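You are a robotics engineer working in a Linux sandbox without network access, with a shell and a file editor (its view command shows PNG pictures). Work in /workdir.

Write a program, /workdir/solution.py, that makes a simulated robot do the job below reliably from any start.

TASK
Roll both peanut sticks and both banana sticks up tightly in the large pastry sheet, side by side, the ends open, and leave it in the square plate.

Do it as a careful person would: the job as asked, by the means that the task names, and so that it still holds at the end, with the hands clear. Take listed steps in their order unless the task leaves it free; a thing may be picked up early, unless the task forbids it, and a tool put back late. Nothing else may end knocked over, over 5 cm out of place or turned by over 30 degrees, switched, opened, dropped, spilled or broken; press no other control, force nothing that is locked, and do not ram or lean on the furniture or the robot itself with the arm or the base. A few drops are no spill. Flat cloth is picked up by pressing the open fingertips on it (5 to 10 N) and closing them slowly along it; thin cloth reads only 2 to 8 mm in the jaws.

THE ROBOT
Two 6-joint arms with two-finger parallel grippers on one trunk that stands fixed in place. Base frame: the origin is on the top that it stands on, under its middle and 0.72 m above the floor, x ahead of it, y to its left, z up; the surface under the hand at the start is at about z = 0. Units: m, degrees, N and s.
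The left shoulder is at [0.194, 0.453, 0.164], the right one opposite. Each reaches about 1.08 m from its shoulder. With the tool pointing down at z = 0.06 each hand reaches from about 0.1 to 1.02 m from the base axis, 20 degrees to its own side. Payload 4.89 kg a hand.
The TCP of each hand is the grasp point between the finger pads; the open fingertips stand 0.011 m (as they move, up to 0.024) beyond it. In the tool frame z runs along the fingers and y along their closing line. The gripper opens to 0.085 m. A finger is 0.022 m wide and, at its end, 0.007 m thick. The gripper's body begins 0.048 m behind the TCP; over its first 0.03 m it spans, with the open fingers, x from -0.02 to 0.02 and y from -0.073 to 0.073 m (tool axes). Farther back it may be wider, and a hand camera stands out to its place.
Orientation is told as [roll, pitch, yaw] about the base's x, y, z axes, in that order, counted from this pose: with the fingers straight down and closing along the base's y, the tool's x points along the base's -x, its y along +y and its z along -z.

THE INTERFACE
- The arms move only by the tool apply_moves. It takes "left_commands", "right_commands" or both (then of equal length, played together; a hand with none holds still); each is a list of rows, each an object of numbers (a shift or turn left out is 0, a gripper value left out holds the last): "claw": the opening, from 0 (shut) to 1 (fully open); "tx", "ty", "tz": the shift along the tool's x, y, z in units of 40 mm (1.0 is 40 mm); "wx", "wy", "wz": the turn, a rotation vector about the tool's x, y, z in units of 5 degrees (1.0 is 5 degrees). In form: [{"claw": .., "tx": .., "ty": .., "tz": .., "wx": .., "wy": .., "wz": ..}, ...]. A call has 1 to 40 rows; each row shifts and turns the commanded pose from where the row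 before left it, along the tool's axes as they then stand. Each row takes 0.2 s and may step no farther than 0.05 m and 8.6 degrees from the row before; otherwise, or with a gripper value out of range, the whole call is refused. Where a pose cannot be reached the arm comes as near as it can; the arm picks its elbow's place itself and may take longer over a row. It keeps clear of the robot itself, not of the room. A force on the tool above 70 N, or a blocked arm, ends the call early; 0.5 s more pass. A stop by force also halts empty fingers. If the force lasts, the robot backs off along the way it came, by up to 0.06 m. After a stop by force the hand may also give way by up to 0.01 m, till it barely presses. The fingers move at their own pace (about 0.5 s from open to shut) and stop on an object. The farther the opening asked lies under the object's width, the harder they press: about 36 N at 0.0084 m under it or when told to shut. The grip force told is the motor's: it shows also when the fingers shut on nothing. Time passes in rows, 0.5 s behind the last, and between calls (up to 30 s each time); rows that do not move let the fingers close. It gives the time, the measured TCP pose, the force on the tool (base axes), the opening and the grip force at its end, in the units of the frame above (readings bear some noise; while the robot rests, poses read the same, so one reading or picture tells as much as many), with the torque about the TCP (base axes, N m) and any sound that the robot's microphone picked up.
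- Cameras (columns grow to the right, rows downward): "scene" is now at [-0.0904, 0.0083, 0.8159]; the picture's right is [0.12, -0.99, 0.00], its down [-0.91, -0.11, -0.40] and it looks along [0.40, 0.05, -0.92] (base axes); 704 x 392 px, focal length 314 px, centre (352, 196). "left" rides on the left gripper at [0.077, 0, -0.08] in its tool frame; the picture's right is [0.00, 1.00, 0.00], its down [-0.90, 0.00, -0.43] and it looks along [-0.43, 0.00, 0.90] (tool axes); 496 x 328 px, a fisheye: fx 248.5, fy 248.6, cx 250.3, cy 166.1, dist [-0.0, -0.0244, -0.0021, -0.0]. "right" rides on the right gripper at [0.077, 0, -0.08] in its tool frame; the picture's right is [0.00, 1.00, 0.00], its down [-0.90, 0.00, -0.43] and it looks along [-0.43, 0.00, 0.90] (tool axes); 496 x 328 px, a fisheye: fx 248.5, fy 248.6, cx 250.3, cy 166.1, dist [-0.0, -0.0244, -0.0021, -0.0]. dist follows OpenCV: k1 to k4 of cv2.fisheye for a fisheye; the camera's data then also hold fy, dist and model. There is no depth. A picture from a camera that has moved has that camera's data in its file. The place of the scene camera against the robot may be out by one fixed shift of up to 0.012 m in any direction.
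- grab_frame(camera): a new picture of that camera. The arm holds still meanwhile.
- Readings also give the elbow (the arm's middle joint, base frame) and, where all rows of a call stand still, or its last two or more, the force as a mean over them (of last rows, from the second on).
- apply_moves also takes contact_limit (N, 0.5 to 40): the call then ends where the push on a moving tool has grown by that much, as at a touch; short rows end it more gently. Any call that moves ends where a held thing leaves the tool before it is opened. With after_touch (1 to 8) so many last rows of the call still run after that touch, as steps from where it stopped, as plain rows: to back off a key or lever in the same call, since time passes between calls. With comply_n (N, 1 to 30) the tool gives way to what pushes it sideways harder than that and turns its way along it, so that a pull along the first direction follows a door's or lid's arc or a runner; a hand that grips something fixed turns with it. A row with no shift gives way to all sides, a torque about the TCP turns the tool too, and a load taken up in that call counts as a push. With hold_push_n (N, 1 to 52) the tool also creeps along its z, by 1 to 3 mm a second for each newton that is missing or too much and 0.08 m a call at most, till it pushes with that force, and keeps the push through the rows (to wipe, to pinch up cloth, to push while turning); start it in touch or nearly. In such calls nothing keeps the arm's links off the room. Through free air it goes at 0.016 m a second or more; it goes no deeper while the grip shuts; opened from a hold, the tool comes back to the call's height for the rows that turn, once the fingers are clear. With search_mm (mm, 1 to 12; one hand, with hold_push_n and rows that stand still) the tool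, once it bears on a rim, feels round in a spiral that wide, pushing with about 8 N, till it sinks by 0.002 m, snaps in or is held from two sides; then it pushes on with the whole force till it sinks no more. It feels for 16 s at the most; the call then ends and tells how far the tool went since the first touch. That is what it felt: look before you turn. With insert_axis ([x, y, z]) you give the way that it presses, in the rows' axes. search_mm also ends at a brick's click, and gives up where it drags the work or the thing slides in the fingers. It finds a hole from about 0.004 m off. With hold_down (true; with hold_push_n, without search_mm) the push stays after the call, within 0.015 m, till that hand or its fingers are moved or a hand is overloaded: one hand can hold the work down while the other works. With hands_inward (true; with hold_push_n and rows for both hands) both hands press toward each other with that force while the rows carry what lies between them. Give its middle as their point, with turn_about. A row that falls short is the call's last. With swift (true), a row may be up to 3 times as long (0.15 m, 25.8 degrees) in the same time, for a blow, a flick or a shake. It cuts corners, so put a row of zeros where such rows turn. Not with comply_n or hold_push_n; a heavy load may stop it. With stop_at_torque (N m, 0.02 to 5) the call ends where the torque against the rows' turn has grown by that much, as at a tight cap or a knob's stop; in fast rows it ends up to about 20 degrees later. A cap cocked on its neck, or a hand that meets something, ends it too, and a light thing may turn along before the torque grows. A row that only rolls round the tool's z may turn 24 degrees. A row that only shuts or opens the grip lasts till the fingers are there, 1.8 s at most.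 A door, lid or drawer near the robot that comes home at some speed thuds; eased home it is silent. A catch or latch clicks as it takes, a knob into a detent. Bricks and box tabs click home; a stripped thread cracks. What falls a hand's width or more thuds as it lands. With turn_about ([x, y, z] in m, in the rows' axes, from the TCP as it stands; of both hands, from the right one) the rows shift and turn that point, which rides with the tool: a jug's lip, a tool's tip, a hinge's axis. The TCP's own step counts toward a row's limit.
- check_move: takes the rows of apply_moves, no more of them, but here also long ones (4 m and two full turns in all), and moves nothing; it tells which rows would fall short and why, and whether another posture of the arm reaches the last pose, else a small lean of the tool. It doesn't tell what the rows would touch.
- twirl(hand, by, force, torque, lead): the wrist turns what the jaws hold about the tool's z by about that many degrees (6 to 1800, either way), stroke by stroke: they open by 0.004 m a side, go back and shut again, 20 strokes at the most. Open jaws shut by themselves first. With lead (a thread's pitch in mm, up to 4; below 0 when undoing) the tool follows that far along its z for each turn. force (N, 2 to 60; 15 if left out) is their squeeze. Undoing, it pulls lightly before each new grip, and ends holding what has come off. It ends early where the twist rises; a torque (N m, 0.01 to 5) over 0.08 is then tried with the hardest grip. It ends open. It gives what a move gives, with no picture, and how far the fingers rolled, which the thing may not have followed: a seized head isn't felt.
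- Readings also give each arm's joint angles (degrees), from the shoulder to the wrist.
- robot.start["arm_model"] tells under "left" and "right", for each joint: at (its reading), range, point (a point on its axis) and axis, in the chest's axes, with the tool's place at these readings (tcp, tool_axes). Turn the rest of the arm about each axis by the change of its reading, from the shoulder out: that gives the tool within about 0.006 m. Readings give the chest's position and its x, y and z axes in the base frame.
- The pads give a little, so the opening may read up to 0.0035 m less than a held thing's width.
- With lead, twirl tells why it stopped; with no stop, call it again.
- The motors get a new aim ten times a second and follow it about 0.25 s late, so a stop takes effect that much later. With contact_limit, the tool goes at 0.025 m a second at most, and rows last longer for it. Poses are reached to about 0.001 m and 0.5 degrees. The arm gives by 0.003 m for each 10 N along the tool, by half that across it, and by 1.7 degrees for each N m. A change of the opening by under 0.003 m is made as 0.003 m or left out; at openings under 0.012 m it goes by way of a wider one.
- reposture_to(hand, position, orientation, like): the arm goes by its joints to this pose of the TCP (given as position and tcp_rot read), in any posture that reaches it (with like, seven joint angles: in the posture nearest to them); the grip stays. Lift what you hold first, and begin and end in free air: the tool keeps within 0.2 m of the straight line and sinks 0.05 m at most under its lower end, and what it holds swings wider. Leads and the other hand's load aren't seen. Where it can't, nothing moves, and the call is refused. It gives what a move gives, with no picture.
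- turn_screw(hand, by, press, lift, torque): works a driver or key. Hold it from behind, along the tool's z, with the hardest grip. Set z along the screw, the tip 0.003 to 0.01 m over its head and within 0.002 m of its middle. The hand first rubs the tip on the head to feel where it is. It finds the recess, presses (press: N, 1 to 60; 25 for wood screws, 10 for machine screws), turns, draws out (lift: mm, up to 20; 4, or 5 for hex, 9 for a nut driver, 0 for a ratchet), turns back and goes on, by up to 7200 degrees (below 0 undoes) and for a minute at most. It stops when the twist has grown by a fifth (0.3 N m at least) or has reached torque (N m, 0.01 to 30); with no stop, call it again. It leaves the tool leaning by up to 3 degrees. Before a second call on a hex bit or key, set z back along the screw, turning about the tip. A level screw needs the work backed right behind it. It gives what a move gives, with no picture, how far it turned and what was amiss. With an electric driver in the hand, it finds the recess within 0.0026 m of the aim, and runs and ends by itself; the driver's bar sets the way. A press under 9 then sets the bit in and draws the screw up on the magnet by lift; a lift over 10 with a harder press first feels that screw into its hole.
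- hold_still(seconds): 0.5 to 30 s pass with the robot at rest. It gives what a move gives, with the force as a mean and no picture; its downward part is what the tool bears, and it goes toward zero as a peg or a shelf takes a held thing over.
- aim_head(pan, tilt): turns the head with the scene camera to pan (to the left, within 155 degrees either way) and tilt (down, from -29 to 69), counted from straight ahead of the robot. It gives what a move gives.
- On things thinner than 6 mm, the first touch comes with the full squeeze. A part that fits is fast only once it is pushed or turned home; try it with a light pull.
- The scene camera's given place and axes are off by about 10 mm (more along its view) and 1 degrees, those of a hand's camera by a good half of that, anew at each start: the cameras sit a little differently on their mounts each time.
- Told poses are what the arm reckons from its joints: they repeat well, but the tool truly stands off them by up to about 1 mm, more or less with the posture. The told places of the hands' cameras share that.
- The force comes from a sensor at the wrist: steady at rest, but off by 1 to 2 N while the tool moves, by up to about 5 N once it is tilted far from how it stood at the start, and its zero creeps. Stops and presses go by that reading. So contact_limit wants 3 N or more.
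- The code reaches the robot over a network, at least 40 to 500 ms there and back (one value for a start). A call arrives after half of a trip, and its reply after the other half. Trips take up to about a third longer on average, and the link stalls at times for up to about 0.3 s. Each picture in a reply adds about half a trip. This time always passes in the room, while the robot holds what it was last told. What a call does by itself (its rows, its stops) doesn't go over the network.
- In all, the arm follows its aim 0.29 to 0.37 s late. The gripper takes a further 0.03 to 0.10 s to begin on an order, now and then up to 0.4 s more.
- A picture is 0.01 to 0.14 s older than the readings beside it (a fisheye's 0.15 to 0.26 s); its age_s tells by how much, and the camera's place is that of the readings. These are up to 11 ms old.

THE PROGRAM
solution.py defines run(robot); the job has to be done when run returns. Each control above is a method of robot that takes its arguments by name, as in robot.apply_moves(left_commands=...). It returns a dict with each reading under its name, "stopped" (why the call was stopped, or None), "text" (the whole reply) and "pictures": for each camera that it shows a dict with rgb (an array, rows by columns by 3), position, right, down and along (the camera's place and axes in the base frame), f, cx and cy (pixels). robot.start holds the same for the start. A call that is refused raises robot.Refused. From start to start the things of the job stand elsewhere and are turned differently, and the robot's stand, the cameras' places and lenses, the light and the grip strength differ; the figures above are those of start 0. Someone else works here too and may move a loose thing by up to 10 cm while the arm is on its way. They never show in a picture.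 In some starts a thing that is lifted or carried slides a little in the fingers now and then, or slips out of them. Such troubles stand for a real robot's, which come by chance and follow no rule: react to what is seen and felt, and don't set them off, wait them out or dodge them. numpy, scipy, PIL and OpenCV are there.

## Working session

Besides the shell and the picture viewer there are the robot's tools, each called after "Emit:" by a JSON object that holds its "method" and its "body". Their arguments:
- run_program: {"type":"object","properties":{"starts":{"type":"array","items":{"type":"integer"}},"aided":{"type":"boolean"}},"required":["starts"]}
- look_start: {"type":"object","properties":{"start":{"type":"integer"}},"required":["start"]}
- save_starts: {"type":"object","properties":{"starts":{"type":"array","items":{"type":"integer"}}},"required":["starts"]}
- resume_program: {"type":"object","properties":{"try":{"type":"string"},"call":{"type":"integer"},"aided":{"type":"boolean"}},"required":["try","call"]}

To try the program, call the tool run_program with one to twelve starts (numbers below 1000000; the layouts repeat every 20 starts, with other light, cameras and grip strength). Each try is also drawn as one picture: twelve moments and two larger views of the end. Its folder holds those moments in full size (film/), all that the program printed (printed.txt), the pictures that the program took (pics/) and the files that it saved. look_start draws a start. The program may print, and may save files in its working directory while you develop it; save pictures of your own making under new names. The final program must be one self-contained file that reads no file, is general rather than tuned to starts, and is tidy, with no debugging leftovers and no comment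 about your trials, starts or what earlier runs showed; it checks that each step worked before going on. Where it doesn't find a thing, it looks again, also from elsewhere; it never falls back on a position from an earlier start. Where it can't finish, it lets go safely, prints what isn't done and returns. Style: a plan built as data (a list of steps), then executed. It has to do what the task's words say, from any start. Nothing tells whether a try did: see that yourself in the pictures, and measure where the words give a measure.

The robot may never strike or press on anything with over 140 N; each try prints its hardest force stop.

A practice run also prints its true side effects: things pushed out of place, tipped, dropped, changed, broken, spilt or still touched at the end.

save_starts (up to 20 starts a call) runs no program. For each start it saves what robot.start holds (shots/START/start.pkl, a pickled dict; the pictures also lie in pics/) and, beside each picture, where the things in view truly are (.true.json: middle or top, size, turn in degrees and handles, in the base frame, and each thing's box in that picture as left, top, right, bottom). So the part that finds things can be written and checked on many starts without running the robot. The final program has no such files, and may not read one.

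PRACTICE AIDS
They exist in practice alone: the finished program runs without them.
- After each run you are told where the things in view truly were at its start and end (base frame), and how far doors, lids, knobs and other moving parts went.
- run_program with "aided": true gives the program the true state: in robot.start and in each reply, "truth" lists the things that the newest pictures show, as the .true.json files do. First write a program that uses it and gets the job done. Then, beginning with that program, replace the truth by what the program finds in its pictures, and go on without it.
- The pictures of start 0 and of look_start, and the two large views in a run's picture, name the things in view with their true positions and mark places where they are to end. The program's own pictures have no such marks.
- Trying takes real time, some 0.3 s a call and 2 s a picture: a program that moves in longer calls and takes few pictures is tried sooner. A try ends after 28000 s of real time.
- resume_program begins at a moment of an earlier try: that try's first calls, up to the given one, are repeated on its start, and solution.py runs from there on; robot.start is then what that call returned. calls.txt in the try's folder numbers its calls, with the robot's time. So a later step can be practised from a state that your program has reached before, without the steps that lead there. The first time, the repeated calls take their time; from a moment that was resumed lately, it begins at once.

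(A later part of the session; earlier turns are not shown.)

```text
truly, at the start (base frame, m): plate top [0.48, -0.201, 0.004], turned 90.0 degrees; large pastry sheet middle [0.244, 0.005, 0.008], its own corners [[0.154, 0.081, 0.008], [0.137, -0.043, 0.008], [0.333, -0.071, 0.008], [0.35, 0.053, 0.008]], 100% lying open; peanut stick middle [0.243, 0.294, 0.012], turned 0.0 degrees; peanut stick middle [0.243, 0.253, 0.012], turned 0.0 degrees; banana stick middle [0.243, 0.212, 0.012], turned 0.0 degrees; banana stick middle [0.243, 0.171, 0.012], turned 0.0 degrees; wide bowl middle [0.462, 0.023, 0.041], turned 90.0 degrees; pastry wrapper middle [0.462, 0.014, 0.01], its own corners [[0.491, 0.004, 0.012], [0.475, 0.04, 0.008], [0.436, 0.027, 0.006], [0.453, -0.016, 0.01]], 100% lying open; pastry wrapper middle [0.483, 0.01, 0.011], its own corners [[0.51, -0.009, 0.022], [0.496, 0.035, 0.009], [0.455, 0.027, 0.008], [0.466, -0.011, 0.01]], 100% lying open; pastry wrapper middle [0.469, 0.016, 0.01], its own corners [[0.505, 0.012, 0.014], [0.477, 0.047, 0.006], [0.435, 0.021, 0.006], [0.457, -0.016, 0.01]], 100% lying open; pastry wrapper middle [0.498, 0.038, 0.01], its own corners [[0.517, 0.018, 0.02], [0.508, 0.061, 0.027], [0.481, 0.057, 0.004], [0.481, 0.012, 0.004]], 93% lying open; pastry wrapper middle [0.48, 0.016, 0.009], its own corners [[0.514, -0.002, 0.023], [0.493, 0.041, 0.008], [0.448, 0.034, 0.006], [0.462, -0.008, 0.008]], 100% lying open; pastry wrapper middle [0.462, 0.018, 0.009], its own corners [[0.487, 0.001, 0.011], [0.484, 0.044, 0.006], [0.439, 0.032, 0.006], [0.437, -0.007, 0.006]], 100% lying open; pastry wrapper middle [0.484, 0.023, 0.008], its own corners [[0.517, 0.007, 0.022], [0.499, 0.046, 0.011], [0.452, 0.038, 0.006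], [0.464, -0.001, 0.008]], 100% lying open; pastry wrapper middle [0.466, 0.003, 0.009], its own corners [[0.494, -0.014, 0.015], [0.487, 0.025, 0.008], [0.439, 0.019, 0.005], [0.443, -0.019, 0.01]], 100% lying open; pastry wrapper middle [0.481, 0.027, 0.007], its own corners [[0.516, 0.016, 0.02], [0.495, 0.056, 0.012], [0.445, 0.035, 0.005], [0.463, 0.0, 0.008]], 100% lying open
truly, at the end (base frame, m): plate top [0.48, -0.201, 0.004], turned 90.0 degrees; large pastry sheet middle [0.467, -0.208, 0.024], its own corners [[0.444, -0.148, 0.036], [0.516, -0.246, 0.035], [0.482, -0.276, 0.027], [0.412, -0.175, 0.02]], 28% lying open; peanut stick middle [0.476, -0.204, 0.013], turned -57.0 degrees; peanut stick middle [0.462, -0.212, 0.013], turned -57.0 degrees; pastry wrapper middle [0.464, -0.006, 0.006], its own corners [[0.485, -0.015, 0.007], [0.466, 0.022, 0.004], [0.442, 0.002, 0.004], [0.461, -0.031, 0.019]], 100% lying open; wide bowl middle [0.462, 0.023, 0.041], turned 90.0 degrees; pastry wrapper middle [0.466, 0.003, 0.009], its own corners [[0.494, -0.014, 0.015], [0.487, 0.025, 0.008], [0.439, 0.019, 0.005], [0.443, -0.019, 0.01]], 100% lying open; pastry wrapper middle [0.469, -0.001, 0.006], its own corners [[0.476, -0.025, 0.014], [0.495, 0.001, 0.005], [0.464, 0.028, 0.004], [0.441, -0.005, 0.005]], 100% lying open; square plate middle [0.48, -0.201, 0.018], turned 90.0 degrees; pastry wrapper middle [0.475, -0.001, 0.008], its own corners [[0.499, -0.017, 0.019], [0.501, 0.021, 0.006], [0.445, 0.015, 0.005], [0.454, -0.022, 0.01]], 100% lying open; pastry wrapper middle [0.462, 0.014, 0.01], its own corners [[0.491, 0.004, 0.012], [0.475, 0.04, 0.008], [0.436, 0.027, 0.006], [0.453, -0.016, 0.01]], 100% lying open; pastry wrapper middle [0.462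, 0.018, 0.009], its own corners [[0.487, 0.001, 0.011], [0.484, 0.044, 0.006], [0.439, 0.032, 0.006], [0.437, -0.007, 0.006]], 100% lying open; peanut roll middle [0.514, -0.165, 0.009], turned 123.0 degrees; pastry wrapper middle [0.469, 0.016, 0.01], its own corners [[0.505, 0.012, 0.014], [0.477, 0.047, 0.006], [0.435, 0.021, 0.006], [0.457, -0.016, 0.01]], 100% lying open; peanut roll middle [0.521, -0.154, 0.009], turned 123.0 degrees; pastry wrapper middle [0.483, 0.01, 0.011], its own corners [[0.51, -0.009, 0.022], [0.496, 0.035, 0.009], [0.455, 0.027, 0.008], [0.466, -0.011, 0.01]], 100% lying open
ft rows=7 t=86.9 real=5.0 p=[ 0.226  -0.1154  0.0342] err=[-0.4 -0.4 -0.4] rot=[-20.1, -0.2, 171.5] F=[-0.3, 0.6, 0.3] T=[-0.08, -0.03, 0.01] w=0.022 gf=0.2 
[50] scoop left rows=14 t=90.4 real=42.7 p=[ 0.2261 -0.1138  0.0358] err=[-0.4  0.2 -0.2] rot=[-35.2, -0.1, 171.6] F=[-0.5, 0.2, -0.1] T=[0.03, -0.06, -0.02] w=0.0012 gf=24.1 
[51] arc left rows=13 t=93.7 real=51.3 p=[0.2503 0.0493 0.0688] err=[0.5 0.3 0.2] rot=[30.8, -0.2, 171.4] F=[2.1, 0.1, 0.1] T=[0.01, 0.24, -0.17] w=0.0012 gf=23.4 
[52] open left rows=8 t=96.0 real=27.6 p=[0.2503 0.0487 0.0846] err=[0.6 0.2 0. ] rot=[-0.1, 0.0, 171.7] F=[0.6, 0.2, -1.2] T=[-0.02, 0.09, -0.03] w=0.0404 gf=0.0 
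[54]  left rows=2 t=97.1 real=1.2 p=[ 0.2433 -0.0005  0.1396] err=[ 0.6 -0.1 -0.4] rot=[-0.2, 0.0, 171.7] F=[0.5, 0.2, -1.0] T=[-0.04, 0.07, -0.02] w=0.0852 gf=0.1 
    sheet [[94, -64, 39], [95, 57, 40], [141, 62, 26], [137, -61, 20]] top 0.046 open 0.3
     [('p', 99, 0, 17, 171.0, 0), ('p', 116, -1, 17, 171.0, 0), ('b', 98, 0, 33, 171.0, 0), ('b', 116, -1, 33, 171.0, 0)]
[56] away right rows=20 t=101.9 real=5.0 p=[ 0.3993 -0.5491  0.3223] err=[-0.7  0.9  2.3] rot=[0.0, -0.1, 0.2] F=[0.4, -0.6, -1.8] T=[0.09, 0.04, 0.0] w=0.0852 gf=0.1 
[57] grip left rows=11 t=106.0 real=45.3 p=[0.2424 0.0003 0.0349] err=[-0.4  0.2 -0.5] rot=[-0.2, -0.2, 171.7] F=[-0.3, 0.4, -1.5] T=[-0.07, -0.04, -0.01] w=0.0348 gf=3.3 
[58] carry left rows=18 t=110.3 real=63.0 p=[ 0.4702 -0.2083  0.1209] err=[ 0.3 -0.8 -2.5] rot=[-0.3, 0.5, -57.2] F=[0.3, 0.4, -1.5] T=[-0.07, 0.05, 0.0] w=0.0348 gf=3.0 
[60] down left rows=5 t=112.1 real=23.7 p=[ 0.4697 -0.2079  0.032 ] err=[-0.2 -0.4  1.1] rot=[0.1, -0.3, -57.2] F=[0.7, -0.3, -1.1] T=[0.04, 0.09, 0.0] w=0.0348 gf=2.7 
[61] release left rows=8 t=115.0 real=22.4 p=[ 0.47   -0.2078  0.1495] err=[ 0.1 -0.3 -0.5] rot=[0.0, -0.2, -56.7] F=[0.8, 0.2, -0.8] T=[-0.03, 0.12, -0.01] w=0.0852 gf=0.0 
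    sheet [[-11, -64, 36], [-18, 57, 35], [27, 64, 27], [31, -59, 20]] top 0.041 open 0.28
     [('p', -7, 0, 13, -57.0, 0), ('p', 9, -1, 13, -57.0, 0), ('b', -8, -1, 29, -57.0, 0), ('b', 9, -1, 29, -57.0, 0)]
CHECK obs ok
[64] observer left rows=4 t=116.6 real=1.7 p=[ 0.3984 -0.0989  0.1099] err=[-0.7 -0.4 -0.1] rot=[0.1, -25.2, -56.8] F=[3.1, -0.5, -0.1] T=[0.05, 0.4, -0.17] w=0.0852 gf=0.0 
    sheet [[-11, -64, 36], [-18, 57, 35], [27, 64, 27], [31, -59, 20]] top 0.041 open 0.28
     [('p', -7, 0, 13, -57.0, 0), ('p', 9, -1, 13, -57.0, 0), ('b', -8, -1, 29, -57.0, 0), ('b', 9, -1, 29, -57.0, 0)]

start 8: the program ran to its end; ended at 129 s after 66 calls; force stops 0; side effects: none; picture: runs/024_start8/film.png
truly, at the start (base frame, m): plate top [0.48, -0.151, 0.004], turned 90.0 degrees; large pastry sheet middle [0.246, 0.063, 0.008], its own corners [[0.151, 0.132, 0.008], [0.143, 0.007, 0.008], [0.341, -0.005, 0.008], [0.348, 0.12, 0.008]], 100% lying open; peanut stick middle [0.243, 0.344, 0.012], turned 0.0 degrees; peanut stick middle [0.243, 0.303, 0.012], turned 0.0 degrees; banana stick middle [0.243, 0.262, 0.012], turned 0.0 degrees; banana stick middle [0.243, 0.221, 0.012], turned 0.0 degrees; wide bowl middle [0.462, 0.073, 0.041], turned 90.0 degrees; pastry wrapper middle [0.483, 0.06, 0.011], its own corners [[0.51, 0.041, 0.022], [0.496, 0.085, 0.009], [0.455, 0.077, 0.008], [0.466, 0.039, 0.01]], 100% lying open; pastry wrapper middle [0.466, 0.053, 0.009], its own corners [[0.494, 0.036, 0.015], [0.487, 0.075, 0.008], [0.439, 0.069, 0.005], [0.443, 0.031, 0.01]], 100% lying open; pastry wrapper middle [0.462, 0.064, 0.01], its own corners [[0.491, 0.054, 0.012], [0.475, 0.09, 0.008], [0.436, 0.077, 0.006], [0.453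, 0.034, 0.01]], 100% lying open; pastry wrapper middle [0.475, 0.049, 0.008], its own corners [[0.499, 0.033, 0.019], [0.501, 0.071, 0.006], [0.445, 0.065, 0.005], [0.454, 0.028, 0.01]], 100% lying open; pastry wrapper middle [0.469, 0.066, 0.01], its own corners [[0.505, 0.062, 0.014], [0.477, 0.097, 0.006], [0.435, 0.071, 0.006], [0.457, 0.034, 0.01]], 100% lying open; pastry wrapper middle [0.48, 0.066, 0.009], its own corners [[0.514, 0.048, 0.023], [0.493, 0.091, 0.008], [0.448, 0.084, 0.006], [0.462, 0.042, 0.008]], 100% lying open; pastry wrapper middle [0.462, 0.068, 0.009], its own corners [[0.487, 0.051, 0.011], [0.484, 0.094, 0.006], [0.439, 0.082, 0.006], [0.437, 0.043, 0.006]], 100% lying open; pastry wrapper middle [0.484, 0.073, 0.008], its own corners [[0.517, 0.057, 0.022], [0.499, 0.096, 0.011], [0.452, 0.088, 0.006], [0.464, 0.049, 0.008]], 100% lying open; pastry wrapper middle [0.481, 0.077, 0.007], its own corners [[0.516, 0.066, 0.02], [0.495, 0.106, 0.012], [0.445, 0.085, 0.005], [0.463, 0.05, 0.008]], 100% lying open
truly, at the end (base frame, m): plate top [0.48, -0.151, 0.004], turned 90.0 degrees; large pastry sheet middle [0.244, 0.039, 0.014], its own corners [[0.277, 0.042, 0.028], [0.19, 0.121, 0.024], [0.174, -0.042, 0.013], [0.295, -0.057, 0.015]], 77% lying open; peanut stick middle [0.244, 0.045, 0.017], turned 169.0 degrees; peanut stick middle [0.238, 0.006, 0.017], turned 171.0 degrees; banana stick middle [0.245, 0.061, 0.025], turned 169.0 degrees; banana stick middle [0.254, 0.074, 0.017], turned 170.0 degrees; pastry wrapper middle [0.464, 0.044, 0.006], its own corners [[0.485, 0.035, 0.007], [0.466, 0.072, 0.004], [0.442, 0.052, 0.004], [0.461, 0.019, 0.019]], 100% lying open; wide bowl middle [0.462, 0.073, 0.041], turned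 90.0 degrees; pastry wrapper middle [0.466, 0.053, 0.009], its own corners [[0.494, 0.036, 0.015], [0.487, 0.075, 0.008], [0.439, 0.069, 0.005], [0.443, 0.031, 0.01]], 100% lying open; pastry wrapper middle [0.469, 0.049, 0.006], its own corners [[0.476, 0.025, 0.014], [0.495, 0.051, 0.005], [0.464, 0.078, 0.004], [0.441, 0.045, 0.005]], 100% lying open; pastry wrapper middle [0.475, 0.049, 0.008], its own corners [[0.499, 0.033, 0.019], [0.501, 0.071, 0.006], [0.445, 0.065, 0.005], [0.454, 0.028, 0.01]], 100% lying open; square plate middle [0.48, -0.151, 0.018], turned 90.0 degrees; pastry wrapper middle [0.458, 0.061, 0.006], its own corners [[0.461, 0.033, 0.009], [0.485, 0.065, 0.006], [0.456, 0.089, 0.004], [0.43, 0.057, 0.004]], 100% lying open; pastry wrapper middle [0.462, 0.064, 0.01], its own corners [[0.491, 0.054, 0.012], [0.475, 0.09, 0.008], [0.436, 0.077, 0.006], [0.453, 0.034, 0.01]], 100% lying open; pastry wrapper middle [0.462, 0.068, 0.009], its own corners [[0.487, 0.051, 0.011], [0.484, 0.094, 0.006], [0.439, 0.082, 0.006], [0.437, 0.043, 0.006]], 100% lying open; pastry wrapper middle [0.469, 0.066, 0.01], its own corners [[0.505, 0.062, 0.014], [0.477, 0.097, 0.006], [0.435, 0.071, 0.006], [0.457, 0.034, 0.01]], 100% lying open
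.0343] err=[-0.4 -0.5 -0.3] rot=[-19.8, -0.1, 176.6] F=[0.3, 0.2, -0.3] T=[-0.05, 0.04, 0.02] w=0.0225 gf=0.1 
[50] scoop left rows=14 t=100.4 real=42.3 p=[ 0.2383 -0.0535  0.0362] err=[-0.3 -0.2  0.2] rot=[-34.9, -0.1, 176.7] F=[0.4, 0.7, -0.9] T=[-0.05, 0.06, 0.03] w=0.0012 gf=43.6 
[51] arc left rows=13 t=103.8 real=55.7 p=[0.2481 0.1005 0.0672] err=[ 0.1 -0.3 -0.8] rot=[31.0, 0.1, 176.5] F=[-0.6, -1.4, 1.6] T=[0.35, -0.09, 0.01] w=0.0012 gf=43.6 
[52] open left rows=8 t=106.3 real=19.8 p=[0.2481 0.1003 0.0848] err=[0.1 0.1 0.2] rot=[0.1, -0.2, 176.6] F=[0.4, 0.1, -0.3] T=[-0.02, 0.06, -0.01] w=0.0408 gf=0.0 
[54]  left rows=2 t=108.5 real=2.3 p=[0.2449 0.056  0.1404] err=[-0.4 -0.   0.4] rot=[0.1, -0.3, 176.6] F=[0.3, -0.1, -0.6] T=[0.03, 0.07, -0.01] w=0.0852 gf=0.1 
    sheet [[95, -65, 40], [96, 57, 40], [138, 56, 27], [140, -62, 28]] top 0.048 open 0.31
     [('p', 100, -1, 17, 177.0, 0), ('p', 116, -2, 17, 177.0, 0), ('b', 100, -2, 33, 177.0, 0), ('b', 117, -5, 34, 177.0, 45)]
[56] away right rows=21 t=113.8 real=5.8 p=[ 0.3996 -0.5512  0.3202] err=[-0.4 -1.2  0.2] rot=[0.1, 0.2, 0.3] F=[-0.1, -0.2, 0.2] T=[0.0, 0.02, -0.02] w=0.0852 gf=0.0 
[57] grip left rows=11 t=117.8 real=45.7 p=[0.2452 0.0563 0.0358] err=[-0.1 -0.2  0.4] rot=[0.0, -0.4, 176.6] F=[0.1, -0.2, 0.1] T=[0.04, 0.01, -0.02] w=0.0324 gf=1.3 
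[58] carry left rows=18 t=122.2 real=35.6 p=[ 0.4695 -0.158   0.1233] err=[-0.4 -0.5 -0.1] rot=[-0.3, 0.1, -57.0] F=[-0.5, 0.0, 0.2] T=[0.01, -0.09, 0.01] w=0.0324 gf=0.0 
[60] down left rows=5 t=124.4 real=2.1 p=[ 0.4696 -0.158   0.0308] err=[-0.3 -0.5 -0.1] rot=[-0.3, -0.1, -57.0] F=[-0.2, -0.3, 0.6] T=[0.05, -0.04, -0.01] w=0.0324 gf=0.1 
[61] release left rows=8 t=127.0 real=2.8 p=[ 0.47   -0.1581  0.1499] err=[ 0.1 -0.6 -0.1] rot=[-0.2, -0.2, -57.0] F=[0.4, -0.4, -0.6] T=[0.06, 0.06, -0.01] w=0.0852 gf=0.2 
    sheet [[53, -272, 28], [83, -386, 24], [185, -258, 13], [92, -180, 15]] top 0.043 open 0.77
     [('p', 79, -293, 17, 169.0, 0), ('p', 105, -263, 17, 171.0, 0), ('b', 70, -306, 25, 169.0, 45), ('b', 55, -312, 17, 170.0, 89)]
CHECK obs ok
[64] observer left rows=4 t=129.1 real=1.8 p=[ 0.3988 -0.0483  0.1099] err=[-0.3  0.2 -0.1] rot=[-0.1, -25.0, -57.0] F=[0.1, -0.2, 0.8] T=[0.07, 0.03, 0.01] w=0.0852 gf=0.1 
    sheet [[53, -272, 28], [83, -386, 24], [185, -258, 13], [92, -180, 15]] top 0.043 open 0.77
     [('p', 79, -293, 17, 169.0, 0), ('p', 105, -263, 17, 171.0, 0), ('b', 70, -306, 25, 169.0, 45), ('b', 55, -312, 17, 170.0, 89)]

start 9: the program ran to its end; ended at 115 s after 66 calls; force stops 0; side effects: none; picture: runs/024_start9/film.png
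truly, at the start (base frame, m): plate top [0.48, -0.201, 0.004], turned 90.0 degrees; large pastry sheet middle [0.235, -0.003, 0.008], its own corners [[0.135, 0.058, 0.008], [0.136, -0.067, 0.008], [0.334, -0.065, 0.008], [0.333, 0.06, 0.008]], 100% lying open; peanut stick middle [0.237, 0.283, 0.012], turned 4.0 degrees; peanut stick middle [0.24, 0.243, 0.012], turned 4.0 degrees; banana stick middle [0.243, 0.202, 0.012], turned 4.0 degrees; banana stick middle [0.246, 0.161, 0.012], turned 4.0 degrees; wide bowl middle [0.462, 0.023, 0.041], turned 90.0 degrees; pastry wrapper middle [0.462, 0.014, 0.01], its own corners [[0.491, 0.004, 0.012], [0.475, 0.04, 0.008], [0.436, 0.027, 0.006], [0.453, -0.016, 0.01]], 100% lying open; pastry wrapper middle [0.469, 0.016, 0.01], its own corners [[0.505, 0.012, 0.014], [0.477, 0.047, 0.006], [0.435, 0.021, 0.006], [0.457, -0.016, 0.01]], 100% lying open; pastry wrapper middle [0.483, 0.01, 0.011], its own corners [[0.51, -0.009, 0.022], [0.496, 0.035, 0.009], [0.455, 0.027, 0.008], [0.466, -0.011, 0.01]], 100% lying open; pastry wrapper middle [0.498, 0.038, 0.01], its own corners [[0.517, 0.018, 0.02], [0.508, 0.061, 0.027], [0.481, 0.057, 0.004], [0.481, 0.012, 0.004]], 93% lying open; pastry wrapper middle [0.48, 0.016, 0.009], its own corners [[0.514, -0.002, 0.023], [0.493, 0.041, 0.008], [0.448, 0.034, 0.006], [0.462, -0.008, 0.008]], 100% lying open; pastry wrapper middle [0.462, 0.018, 0.009], its own corners [[0.487, 0.001, 0.011], [0.484, 0.044, 0.006], [0.439, 0.032, 0.006], [0.437, -0.007, 0.006]], 100% lying open; pastry wrapper middle [0.484, 0.023, 0.008], its own corners [[0.517, 0.007, 0.022], [0.499, 0.046, 0.011], [0.452, 0.038, 0.006], [0.464, -0.001, 0.008]], 100% lying open; pastry wrapper middle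 [0.481, 0.027, 0.007], its own corners [[0.516, 0.016, 0.02], [0.495, 0.056, 0.012], [0.445, 0.035, 0.005], [0.463, 0.0, 0.008]], 100% lying open; pastry wrapper middle [0.466, 0.003, 0.009], its own corners [[0.494, -0.014, 0.015], [0.487, 0.025, 0.008], [0.439, 0.019, 0.005], [0.443, -0.019, 0.01]], 100% lying open
truly, at the end (base frame, m): plate top [0.479, -0.201, 0.004], turned 90.0 degrees; large pastry sheet middle [0.467, -0.208, 0.023], its own corners [[0.441, -0.15, 0.039], [0.508, -0.253, 0.035], [0.483, -0.275, 0.016], [0.412, -0.175, 0.011]], 27% lying open; peanut stick middle [0.476, -0.201, 0.013], turned -57.0 degrees; peanut stick middle [0.464, -0.211, 0.013], turned -57.0 degrees; banana stick middle [0.477, -0.201, 0.029], turned -57.0 degrees; pastry wrapper middle [0.464, -0.006, 0.006], its own corners [[0.485, -0.015, 0.007], [0.466, 0.022, 0.004], [0.442, 0.002, 0.004], [0.461, -0.031, 0.019]], 100% lying open; wide bowl middle [0.462, 0.023, 0.041], turned 90.0 degrees; pastry wrapper middle [0.466, 0.003, 0.009], its own corners [[0.494, -0.014, 0.015], [0.487, 0.025, 0.008], [0.439, 0.019, 0.005], [0.443, -0.019, 0.01]], 100% lying open; pastry wrapper middle [0.469, -0.001, 0.006], its own corners [[0.476, -0.025, 0.014], [0.495, 0.001, 0.005], [0.464, 0.028, 0.004], [0.441, -0.005, 0.005]], 100% lying open; pastry wrapper middle [0.475, -0.001, 0.008], its own corners [[0.499, -0.017, 0.019], [0.501, 0.021, 0.006], [0.445, 0.015, 0.005], [0.454, -0.022, 0.01]], 100% lying open; square plate middle [0.479, -0.201, 0.018], turned 90.0 degrees; pastry wrapper middle [0.462, 0.014, 0.01], its own corners [[0.491, 0.004, 0.012], [0.475, 0.04, 0.008], [0.436, 0.027, 0.006], [0.453, -0.016, 0.01]], 100% lying open; pastry wrapper middle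 [0.462, 0.018, 0.009], its own corners [[0.487, 0.001, 0.011], [0.484, 0.044, 0.006], [0.439, 0.032, 0.006], [0.437, -0.007, 0.006]], 100% lying open; pastry wrapper middle [0.469, 0.016, 0.01], its own corners [[0.505, 0.012, 0.014], [0.477, 0.047, 0.006], [0.435, 0.021, 0.006], [0.457, -0.016, 0.01]], 100% lying open; peanut roll middle [0.514, -0.165, 0.009], turned 123.0 degrees; peanut roll middle [0.521, -0.154, 0.009], turned 123.0 degrees
ws=7 t=85.4 real=4.0 p=[ 0.2359 -0.1242  0.0351] err=[ 0.2 -0.2  0.5] rot=[-19.9, 0.2, -179.2] F=[-1.6, -1.0, 0.0] T=[0.11, -0.19, -0.05] w=0.0221 gf=0.1 
[50] scoop left rows=14 t=88.9 real=33.0 p=[ 0.2359 -0.1234  0.036 ] err=[ 0.2 -0.4  0. ] rot=[-34.8, -0.2, -179.3] F=[-2.9, -0.7, -0.7] T=[0.11, -0.3, -0.24] w=0.0011 gf=44.1 
[51] arc left rows=13 t=92.2 real=49.2 p=[0.2343 0.0524 0.0692] err=[0.4 0.2 0.1] rot=[31.0, 0.0, -179.4] F=[1.8, -0.4, 0.9] T=[0.16, 0.22, -0.1] w=0.0011 gf=43.3 
[52] open left rows=8 t=94.5 real=27.1 p=[0.2338 0.0516 0.0845] err=[-0.1 -0.1 -0.1] rot=[0.2, 0.2, -179.4] F=[0.2, -0.2, -0.6] T=[0.02, 0.05, 0.01] w=0.04 gf=0.1 
[54]  left rows=2 t=95.7 real=3.5 p=[ 0.2346 -0.0028  0.14  ] err=[0.1 0.2 0. ] rot=[0.0, 0.2, -179.4] F=[0.1, 0.0, 0.0] T=[-0.02, 0.04, 0.03] w=0.0851 gf=0.1 
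    sheet [[108, -64, 44], [112, 59, 44], [144, 62, 16], [144, -61, 11]] top 0.046 open 0.29
     [('p', 105, -1, 17, -179.0, 0), ('p', 121, -2, 17, -179.0, 0), ('b', 105, -1, 33, -179.0, 0), ('b', 122, -2, 33, -179.0, 0)]
[56] away right rows=20 t=100.5 real=5.2 p=[ 0.3993 -0.5504  0.3198] err=[-0.7 -0.4 -0.2] rot=[0.1, 0.1, 0.2] F=[-0.4, 0.2, 0.3] T=[-0.05, -0.03, 0.0] w=0.0851 gf=0.1 
[57] grip left rows=11 t=104.5 real=41.8 p=[ 0.2344 -0.0024  0.0354] err=[-0.1  0.1  0. ] rot=[0.0, 0.1, -179.4] F=[0.2, 0.2, -1.0] T=[-0.03, 0.06, -0.02] w=0.0347 gf=6.0 
[58] carry left rows=18 t=108.8 real=57.0 p=[ 0.4704 -0.2074  0.1238] err=[0.5 0.1 0.4] rot=[-0.2, 0.0, -57.2] F=[-0.5, 0.3, -1.2] T=[-0.05, -0.04, -0.01] w=0.0347 gf=5.6 
[60] down left rows=5 t=110.6 real=20.9 p=[ 0.4707 -0.2075  0.0317] err=[0.8 0.  0.8] rot=[-0.1, 0.0, -57.2] F=[0.0, -0.3, -0.1] T=[0.05, -0.01, 0.02] w=0.0347 gf=5.1 
[61] release left rows=8 t=113.5 real=15.4 p=[ 0.4694 -0.2079  0.1497] err=[-0.5 -0.4 -0.3] rot=[-0.1, 0.0, -56.7] F=[-0.3, -0.1, -0.5] T=[0.02, -0.04, 0.03] w=0.0851 gf=0.0 
    sheet [[-7, -64, 39], [-7, 59, 35], [26, 64, 16], [31, -59, 11]] top 0.041 open 0.27
     [('p', -9, -2, 13, -57.0, 0), ('p', 7, 0, 13, -57.0, 0), ('b', -9, -2, 29, -57.0, 0), ('b', 8, -1, 29, -57.0, 0)]
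CHECK obs ok
[64] observer left rows=4 t=115.2 real=1.6 p=[ 0.3979 -0.0985  0.1092] err=[-1.2  0.  -0.8] rot=[0.3, -25.3, -56.9] F=[1.1, 0.2, 0.4] T=[0.02, 0.14, -0.02] w=0.0851 gf=0.0 
    sheet [[-7, -64, 39], [-7, 59, 35], [26, 64, 16], [31, -59, 11]] top 0.041 open 0.27
     [('p', -9, -2, 13, -57.0, 0), ('p', 7, 0, 13, -57.0, 0), ('b', -9, -2, 29, -57.0, 0), ('b', 8, -1, 29, -57.0, 0)]

start 10: the program ran to its end; ended at 64 s after 37 calls; force stops 0; side effects: big wrapper is still touched; picture: runs/024_start10/film.png
truly, at the start (base frame, m): plate top [0.48, -0.151, 0.004], turned 90.0 degrees; large pastry sheet middle [0.25, 0.043, 0.008], its own corners [[0.167, 0.125, 0.008], [0.14, 0.003, 0.008], [0.334, -0.039, 0.008], [0.36, 0.083, 0.008]], 100% lying open; peanut stick middle [0.24, 0.333, 0.012], turned 4.0 degrees; peanut stick middle [0.242, 0.292, 0.012], turned 4.0 degrees; banana stick middle [0.245, 0.251, 0.012], turned 4.0 degrees; banana stick middle [0.248, 0.21, 0.012], turned 4.0 degrees; wide bowl middle [0.462, 0.073, 0.041], turned 90.0 degrees; pastry wrapper middle [0.483, 0.06, 0.011], its own corners [[0.51, 0.041, 0.022], [0.496, 0.085, 0.009], [0.455, 0.077, 0.008], [0.466, 0.039, 0.01]], 100% lying open; pastry wrapper middle [0.466, 0.053, 0.009], its own corners [[0.494, 0.036, 0.015], [0.487, 0.075, 0.008], [0.439, 0.069, 0.005], [0.443, 0.031, 0.01]], 100% lying open; pastry wrapper middle [0.475, 0.049, 0.008], its own corners [[0.499, 0.033, 0.019], [0.501, 0.071, 0.006], [0.445, 0.065, 0.005], [0.454, 0.028, 0.01]], 100% lying open; pastry wrapper middle [0.462, 0.064, 0.01], its own corners [[0.491, 0.054, 0.012], [0.475, 0.09, 0.008], [0.436, 0.077, 0.006], [0.453, 0.034, 0.01]], 100%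 lying open; pastry wrapper middle [0.469, 0.066, 0.01], its own corners [[0.505, 0.062, 0.014], [0.477, 0.097, 0.006], [0.435, 0.071, 0.006], [0.457, 0.034, 0.01]], 100% lying open; pastry wrapper middle [0.464, 0.044, 0.006], its own corners [[0.485, 0.035, 0.007], [0.466, 0.072, 0.004], [0.442, 0.052, 0.004], [0.461, 0.019, 0.019]], 100% lying open; pastry wrapper middle [0.48, 0.066, 0.009], its own corners [[0.514, 0.048, 0.023], [0.493, 0.091, 0.008], [0.448, 0.084, 0.006], [0.462, 0.042, 0.008]], 100% lying open; pastry wrapper middle [0.462, 0.068, 0.009], its own corners [[0.487, 0.051, 0.011], [0.484, 0.094, 0.006], [0.439, 0.082, 0.006], [0.437, 0.043, 0.006]], 100% lying open; pastry wrapper middle [0.484, 0.073, 0.008], its own corners [[0.517, 0.057, 0.022], [0.499, 0.096, 0.011], [0.452, 0.088, 0.006], [0.464, 0.049, 0.008]], 100% lying open
truly, at the end (base frame, m): plate top [0.48, -0.151, 0.004], turned 90.0 degrees; large pastry sheet middle [0.248, 0.025, 0.009], its own corners [[0.169, -0.058, 0.02], [0.289, -0.083, 0.02], [0.329, 0.109, 0.008], [0.207, 0.134, 0.008]], 100% lying open; peanut stick middle [0.245, 0.002, 0.017], turned -11.0 degrees; peanut stick middle [0.241, -0.014, 0.017], turned -11.0 degrees; banana stick middle [0.243, 0.003, 0.033], turned -11.0 degrees; banana stick middle [0.24, -0.013, 0.033], turned -11.0 degrees; rolling board middle [0.25, 0.043, 0.004], turned -102.0 degrees; square plate middle [0.48, -0.151, 0.018], turned 90.0 degrees; pastry wrapper middle [0.462, 0.064, 0.01], its own corners [[0.491, 0.054, 0.012], [0.475, 0.09, 0.008], [0.436, 0.077, 0.006], [0.453, 0.034, 0.01]], 100% lying open; wide bowl middle [0.462, 0.073, 0.041], turned 90.0 degrees; pastry wrapper middle [0.48, 0.066, 0.009], its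 own corners [[0.514, 0.048, 0.023], [0.493, 0.091, 0.008], [0.448, 0.084, 0.006], [0.462, 0.042, 0.008]], 100% lying open; peanut roll middle [0.514, -0.115, 0.009], turned 123.0 degrees; pastry wrapper middle [0.484, 0.073, 0.008], its own corners [[0.517, 0.057, 0.022], [0.499, 0.096, 0.011], [0.452, 0.088, 0.006], [0.464, 0.049, 0.008]], 100% lying open; peanut roll middle [0.521, -0.104, 0.009], turned 123.0 degrees; peanut roll middle [0.53, -0.097, 0.009], turned 123.0 degrees; peanut roll middle [0.538, -0.091, 0.011], turned 126.0 degrees
sheet [[0, 63, 5], [0, -63, 6], [197, -62, 8], [197, 62, 8]] top 0.009 open 1.0
     [('p', 76, -1, 17, -12.0, 0), ('p', 60, -1, 17, -12.0, 0), ('b', 319, 48, 12, 4.0, 0), ('b', 280, 37, 12, 4.0, 0)]
CHECK lean 20 ok
[23] over left rows=7 t=36.6 real=2.3 p=[0.2438 0.2299 0.0823] err=[ 1.  -0.3 -1.4] rot=[-0.4, 20.2, 4.0] F=[0.2, 0.2, 0.2] T=[-0.01, -0.01, 0.04] w=0.0853 gf=0.0 
    sheet [[167, -59, 5], [290, -84, 6], [329, 109, 8], [207, 134, 8]] top 0.009 open 1.0
     [('p', 245, 3, 17, -12.0, 0), ('p', 241, -13, 17, -12.0, 0), ('b', 245, 251, 12, 4.0, 0), ('b', 248, 210, 12, 4.0, 0)]
[25] gather left rows=14 t=40.5 real=6.6 p=[0.2473 0.2311 0.0323] err=[0.  0.5 0.1] rot=[0.3, 20.1, 3.7] F=[-0.5, 0.4, -0.1] T=[-0.03, -0.13, 0.03] w=0.0317 gf=3.4 
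[26] carry left rows=10 t=43.3 real=6.9 p=[ 0.2415 -0.0043  0.0876] err=[-1.4  0.7 -1.1] rot=[0.6, 19.9, -11.7] F=[0.4, 0.7, -0.4] T=[-0.08, 0.05, 0.06] w=0.0317 gf=3.1 
[28] place left rows=12 t=47.2 real=6.3 p=[ 0.243  -0.0054  0.1031] err=[ 0.4 -0.4  0.2] rot=[-0.1, 20.0, -11.4] F=[0.3, 0.2, -0.4] T=[-0.02, 0.03, 0.02] w=0.0385 gf=0.1 
[29]  left rows=3 t=48.6 real=1.6 p=[ 0.2425 -0.0054  0.1303] err=[ 0.4 -0.5  0.3] rot=[-0.5, 0.2, -11.4] F=[0.4, -0.4, -0.1] T=[0.06, 0.06, -0.03] w=0.0853 gf=0.0 
    sheet [[0, 63, 5], [0, -63, 6], [197, -62, 8], [197, 62, 8]] top 0.009 open 1.0
     [('p', 76, -1, 16, -12.0, 0), ('p', 60, -1, 16, -12.0, 1), ('b', 76, 1, 33, -11.0, 0), ('b', 59, 0, 33, -11.0, 1)]
CHECK obs ok
[32] observer right rows=21 t=53.8 real=5.0 p=[ 0.1201 -0.0356  0.0508] err=[-0.1 -0.7  0.8] rot=[0.0, -35.9, 27.9] F=[-2.0, 1.4, -1.9] T=[-0.11, -0.39, -0.25] w=0.0853 gf=0.1 
[33] square left rows=10 t=56.9 real=22.6 p=[ 0.2421 -0.0051  0.0353] err=[-0.  -0.2  0.3] rot=[-0.4, 0.3, -11.5] F=[0.3, -0.1, 0.4] T=[0.04, 0.06, -0.01] w=0.0328 gf=1.1 
[34] leave left rows=6 t=59.0 real=9.1 p=[ 0.242  -0.0052  0.0834] err=[-0.1 -0.3  0.7] rot=[-0.4, 0.3, -11.4] F=[0.3, 0.0, 0.4] T=[0.03, 0.03, -0.02] w=0.0389 gf=0.2 
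[35] to edge left rows=6 t=61.0 real=3.6 p=[ 0.2283 -0.0747  0.0352] err=[ 0.4 -0.3  0.6] rot=[19.9, -0.1, -11.4] F=[1.7, -2.1, 0.8] T=[0.27, 0.21, 0.11] w=0.0216 gf=0.1 
SHORT: ['left hand out of reach, approached as far as the arm can: row 9 (row 9: the arm would meet the other arm; short by 0.002 m and 4.0 degrees)']
[36] scoop left rows=14 t=63.6 real=24.2 p=[ 0.2294 -0.0685  0.0415] err=[1.3 4.9 5.5] rot=[31.2, 0.2, -11.4] F=[2.7, -3.1, 0.3] T=[0.38, 0.32, 0.25] w=0.0216 gf=0.1 
HALT scoop

start 11: the program ran to its end; ended at 126 s after 66 calls; force stops 0; side effects: none; picture: runs/024_start11/film.png
truly, at the start (base frame, m): plate top [0.48, -0.151, 0.004], turned 90.0 degrees; large pastry sheet middle [0.243, 0.052, 0.008], its own corners [[0.146, 0.118, 0.008], [0.142, -0.007, 0.008], [0.34, -0.014, 0.008], [0.344, 0.111, 0.008]], 100% lying open; peanut stick middle [0.243, 0.344, 0.012], turned 0.0 degrees; peanut stick middle [0.243, 0.303, 0.012], turned 0.0 degrees; banana stick middle [0.243, 0.262, 0.012], turned 0.0 degrees; banana stick middle [0.243, 0.221, 0.012], turned 0.0 degrees; wide bowl middle [0.462, 0.073, 0.041], turned 90.0 degrees; pastry wrapper middle [0.462, 0.064, 0.01], its own corners [[0.491, 0.054, 0.012], [0.475, 0.09, 0.008], [0.436, 0.077, 0.006], [0.453, 0.034, 0.01]], 100% lying open; pastry wrapper middle [0.469, 0.066, 0.01], its own corners [[0.505, 0.062, 0.014], [0.477, 0.097, 0.006], [0.435, 0.071, 0.006], [0.457, 0.034, 0.01]], 100% lying open; pastry wrapper middle [0.483, 0.06, 0.011], its own corners [[0.51, 0.041, 0.022], [0.496, 0.085, 0.009], [0.455, 0.077, 0.008], [0.466, 0.039, 0.01]], 100% lying open; pastry wrapper middle [0.462, 0.068, 0.009], its own corners [[0.487, 0.051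, 0.011], [0.484, 0.094, 0.006], [0.439, 0.082, 0.006], [0.437, 0.043, 0.006]], 100% lying open; pastry wrapper middle [0.48, 0.066, 0.009], its own corners [[0.514, 0.048, 0.023], [0.493, 0.091, 0.008], [0.448, 0.084, 0.006], [0.462, 0.042, 0.008]], 100% lying open; pastry wrapper middle [0.466, 0.053, 0.009], its own corners [[0.494, 0.036, 0.015], [0.487, 0.075, 0.008], [0.439, 0.069, 0.005], [0.443, 0.031, 0.01]], 100% lying open; pastry wrapper middle [0.484, 0.073, 0.008], its own corners [[0.517, 0.057, 0.022], [0.499, 0.096, 0.011], [0.452, 0.088, 0.006], [0.464, 0.049, 0.008]], 100% lying open; pastry wrapper middle [0.498, 0.088, 0.01], its own corners [[0.517, 0.068, 0.02], [0.508, 0.111, 0.027], [0.481, 0.107, 0.004], [0.481, 0.062, 0.004]], 93% lying open; pastry wrapper middle [0.475, 0.049, 0.008], its own corners [[0.499, 0.033, 0.019], [0.501, 0.071, 0.006], [0.445, 0.065, 0.005], [0.454, 0.028, 0.01]], 100% lying open
truly, at the end (base frame, m): plate top [0.48, -0.151, 0.004], turned 90.0 degrees; large pastry sheet middle [0.466, -0.158, 0.024], its own corners [[0.439, -0.101, 0.041], [0.513, -0.197, 0.036], [0.483, -0.224, 0.018], [0.407, -0.126, 0.017]], 27% lying open; peanut stick middle [0.479, -0.155, 0.013], turned -56.0 degrees; peanut stick middle [0.465, -0.164, 0.013], turned -56.0 degrees; pastry wrapper middle [0.464, 0.044, 0.006], its own corners [[0.485, 0.035, 0.007], [0.466, 0.072, 0.004], [0.442, 0.052, 0.004], [0.461, 0.019, 0.019]], 100% lying open; wide bowl middle [0.462, 0.073, 0.041], turned 90.0 degrees; pastry wrapper middle [0.466, 0.053, 0.009], its own corners [[0.494, 0.036, 0.015], [0.487, 0.075, 0.008], [0.439, 0.069, 0.005], [0.443, 0.031, 0.01]], 100% lying open; pastry wrapper middle [0.469, 0.049, 0.006], its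 own corners [[0.476, 0.025, 0.014], [0.495, 0.051, 0.005], [0.464, 0.078, 0.004], [0.441, 0.045, 0.005]], 100% lying open; pastry wrapper middle [0.475, 0.049, 0.008], its own corners [[0.499, 0.033, 0.019], [0.501, 0.071, 0.006], [0.445, 0.065, 0.005], [0.454, 0.028, 0.01]], 100% lying open; square plate middle [0.48, -0.151, 0.018], turned 90.0 degrees; pastry wrapper middle [0.462, 0.064, 0.01], its own corners [[0.491, 0.054, 0.012], [0.475, 0.09, 0.008], [0.436, 0.077, 0.006], [0.453, 0.034, 0.01]], 100% lying open; pastry wrapper middle [0.462, 0.068, 0.009], its own corners [[0.487, 0.051, 0.011], [0.484, 0.094, 0.006], [0.439, 0.082, 0.006], [0.437, 0.043, 0.006]], 100% lying open; pastry wrapper middle [0.469, 0.066, 0.01], its own corners [[0.505, 0.062, 0.014], [0.477, 0.097, 0.006], [0.435, 0.071, 0.006], [0.457, 0.034, 0.01]], 100% lying open; peanut roll middle [0.514, -0.115, 0.009], turned 123.0 degrees; peanut roll middle [0.521, -0.104, 0.009], turned 123.0 degrees; pastry wrapper middle [0.483, 0.06, 0.011], its own corners [[0.51, 0.041, 0.022], [0.496, 0.085, 0.009], [0.455, 0.077, 0.008], [0.466, 0.039, 0.01]], 100% lying open
e left rows=7 t=94.3 real=3.7 p=[ 0.238  -0.0684  0.0354] err=[-0.7  0.5  0.8] rot=[-20.0, 0.2, 178.0] F=[-0.3, -0.6, 0.0] T=[0.06, -0.03, 0.02] w=0.0219 gf=0.2 
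[50] scoop left rows=14 t=97.9 real=31.5 p=[ 0.2394 -0.0681  0.0361] err=[ 0.6 -0.2  0.1] rot=[-34.9, -0.4, 177.8] F=[-0.1, -0.8, -0.3] T=[0.08, 0.0, 0.02] w=0.0011 gf=39.7 
[51] arc left rows=13 t=101.3 real=52.6 p=[0.2465 0.1038 0.0686] err=[ 1.7 -0.4 -0.4] rot=[30.8, -0.5, 177.8] F=[0.3, -0.1, -0.6] T=[0.05, 0.02, -0.01] w=0.0011 gf=39.8 
[52] open left rows=8 t=103.8 real=28.0 p=[0.2438 0.1035 0.0849] err=[-1.  -0.2  0.3] rot=[0.3, 0.3, 178.0] F=[0.5, -0.3, -0.8] T=[0.05, 0.08, 0.0] w=0.0405 gf=0.0 
[54]  left rows=2 t=105.3 real=4.5 p=[0.243  0.0505 0.1392] err=[ 0.1 -0.  -0.8] rot=[-0.2, -0.3, 178.0] F=[0.2, -0.8, -0.9] T=[0.11, 0.05, 0.01] w=0.0853 gf=0.1 
    sheet [[105, -65, 46], [103, 56, 40], [145, 59, 18], [143, -65, 18]] top 0.047 open 0.3
     [('p', 103, 2, 17, 178.0, 0), ('p', 120, 0, 17, 177.0, 0), ('b', 103, 2, 33, 178.0, 0), ('b', 121, -2, 33, 177.0, 0)]
[56] away right rows=21 t=110.6 real=5.3 p=[ 0.4001 -0.55    0.3198] err=[ 0.1  0.  -0.2] rot=[0.1, 0.0, 0.0] F=[0.2, 0.2, -0.6] T=[-0.05, 0.03, 0.0] w=0.0853 gf=0.0 
[57] grip left rows=11 t=113.9 real=28.7 p=[0.2441 0.0507 0.0352] err=[ 1.1 -0.3 -0.2] rot=[0.1, 0.0, 178.0] F=[-0.5, -1.4, 0.2] T=[0.1, 0.0, 0.03] w=0.0348 gf=6.2 
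[58] carry left rows=18 t=118.4 real=55.3 p=[ 0.4698 -0.1583  0.1248] err=[-0.1 -0.8  1.4] rot=[0.1, 0.1, -57.2] F=[-0.7, -0.1, -1.4] T=[-0.01, -0.09, 0.01] w=0.0348 gf=5.6 
[60] down left rows=5 t=120.5 real=22.5 p=[ 0.4699 -0.1575  0.0314] err=[-0.   0.   0.5] rot=[0.1, 0.0, -56.7] F=[-0.1, -0.3, 1.5] T=[0.05, 0.09, 0.02] w=0.0348 gf=6.4 
[61] release left rows=8 t=123.1 real=26.5 p=[ 0.4693 -0.1573  0.1497] err=[-0.6  0.2 -0.3] rot=[0.1, -0.2, -56.7] F=[0.0, -0.3, -1.1] T=[0.05, 0.01, -0.01] w=0.0853 gf=0.0 
    sheet [[-5, -64, 41], [-15, 57, 36], [25, 63, 18], [36, -61, 17]] top 0.043 open 0.27
     [('p', -9, 3, 13, -56.0, 0), ('p', 8, 3, 13, -56.0, 0), ('b', -8, 0, 29, -56.0, 0), ('b', 9, -1, 29, -56.0, 0)]
CHECK obs ok
[64] observer left rows=4 t=125.2 real=1.7 p=[ 0.3981 -0.0482  0.11  ] err=[-1.   0.3  0. ] rot=[-0.1, -25.3, -56.6] F=[0.6, -1.2, -0.3] T=[0.18, 0.02, 0.02] w=0.0853 gf=0.0 
    sheet [[-5, -64, 41], [-15, 57, 36], [25, 63, 18], [36, -61, 17]] top 0.043 open 0.27
     [('p', -9, 3, 13, -56.0, 0), ('p', 8, 3, 13, -56.0, 0), ('b', -8, 0, 29, -56.0, 0), ('b', 9, -1, 29, -56.0, 0)]

start 13: the program ran to its end; ended at 64 s after 38 calls; force stops 0; side effects: big wrapper is still touched; picture: runs/024_start13/film.png
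truly, at the start (base frame, m): plate top [0.43, -0.251, 0.004], turned 90.0 degrees; large pastry sheet middle [0.221, -0.03, 0.008], its own corners [[0.122, 0.032, 0.008], [0.122, -0.092, 0.008], [0.32, -0.092, 0.008], [0.32, 0.032, 0.008]], 100% lying open; peanut stick middle [0.193, 0.244, 0.012], turned 0.0 degrees; peanut stick middle [0.193, 0.203, 0.012], turned 0.0 degrees; banana stick middle [0.193, 0.162, 0.012], turned 0.0 degrees; banana stick middle [0.193, 0.121, 0.012], turned 0.0 degrees; wide bowl middle [0.412, -0.027, 0.041], turned 90.0 degrees; pastry wrapper middle [0.448, -0.012, 0.01], its own corners [[0.467, -0.032, 0.02], [0.458, 0.011, 0.027], [0.431, 0.007, 0.004], [0.431, -0.038, 0.004]], 93% lying open; pastry wrapper middle [0.433, -0.04, 0.011], its own corners [[0.46, -0.059, 0.022], [0.446, -0.015, 0.009], [0.405, -0.023, 0.008], [0.416, -0.061, 0.01]], 100% lying open; pastry wrapper middle [0.434, -0.027, 0.008], its own corners [[0.467, -0.043, 0.022], [0.449, -0.004, 0.011], [0.402, -0.012, 0.006], [0.414, -0.051, 0.008]], 100% lying open; pastry wrapper middle [0.43, -0.034, 0.009], its own corners [[0.464, -0.052, 0.023], [0.443, -0.009, 0.008], [0.398, -0.016, 0.006], [0.412, -0.058, 0.008]], 100% lying open; pastry wrapper middle [0.419, -0.034, 0.01], its own corners [[0.455, -0.038, 0.014], [0.427, -0.003, 0.006], [0.385, -0.029, 0.006], [0.407, -0.066, 0.01]], 100% lying open; pastry wrapper middle [0.431, -0.023, 0.007], its own corners [[0.466, -0.034, 0.02], [0.445, 0.006, 0.012], [0.395, -0.015, 0.005], [0.413, -0.05, 0.008]], 100% lying open; pastry wrapper middle [0.412, -0.036, 0.01], its own corners [[0.441, -0.046, 0.012], [0.425, -0.01, 0.008], [0.386, -0.023, 0.006], [0.403, -0.066, 0.01]], 100% lying open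; pastry wrapper middle [0.412, -0.032, 0.009], its own corners [[0.437, -0.049, 0.011], [0.434, -0.006, 0.006], [0.389, -0.018, 0.006], [0.387, -0.057, 0.006]], 100% lying open; pastry wrapper middle [0.416, -0.047, 0.009], its own corners [[0.444, -0.064, 0.015], [0.437, -0.025, 0.008], [0.389, -0.031, 0.005], [0.393, -0.069, 0.01]], 100% lying open
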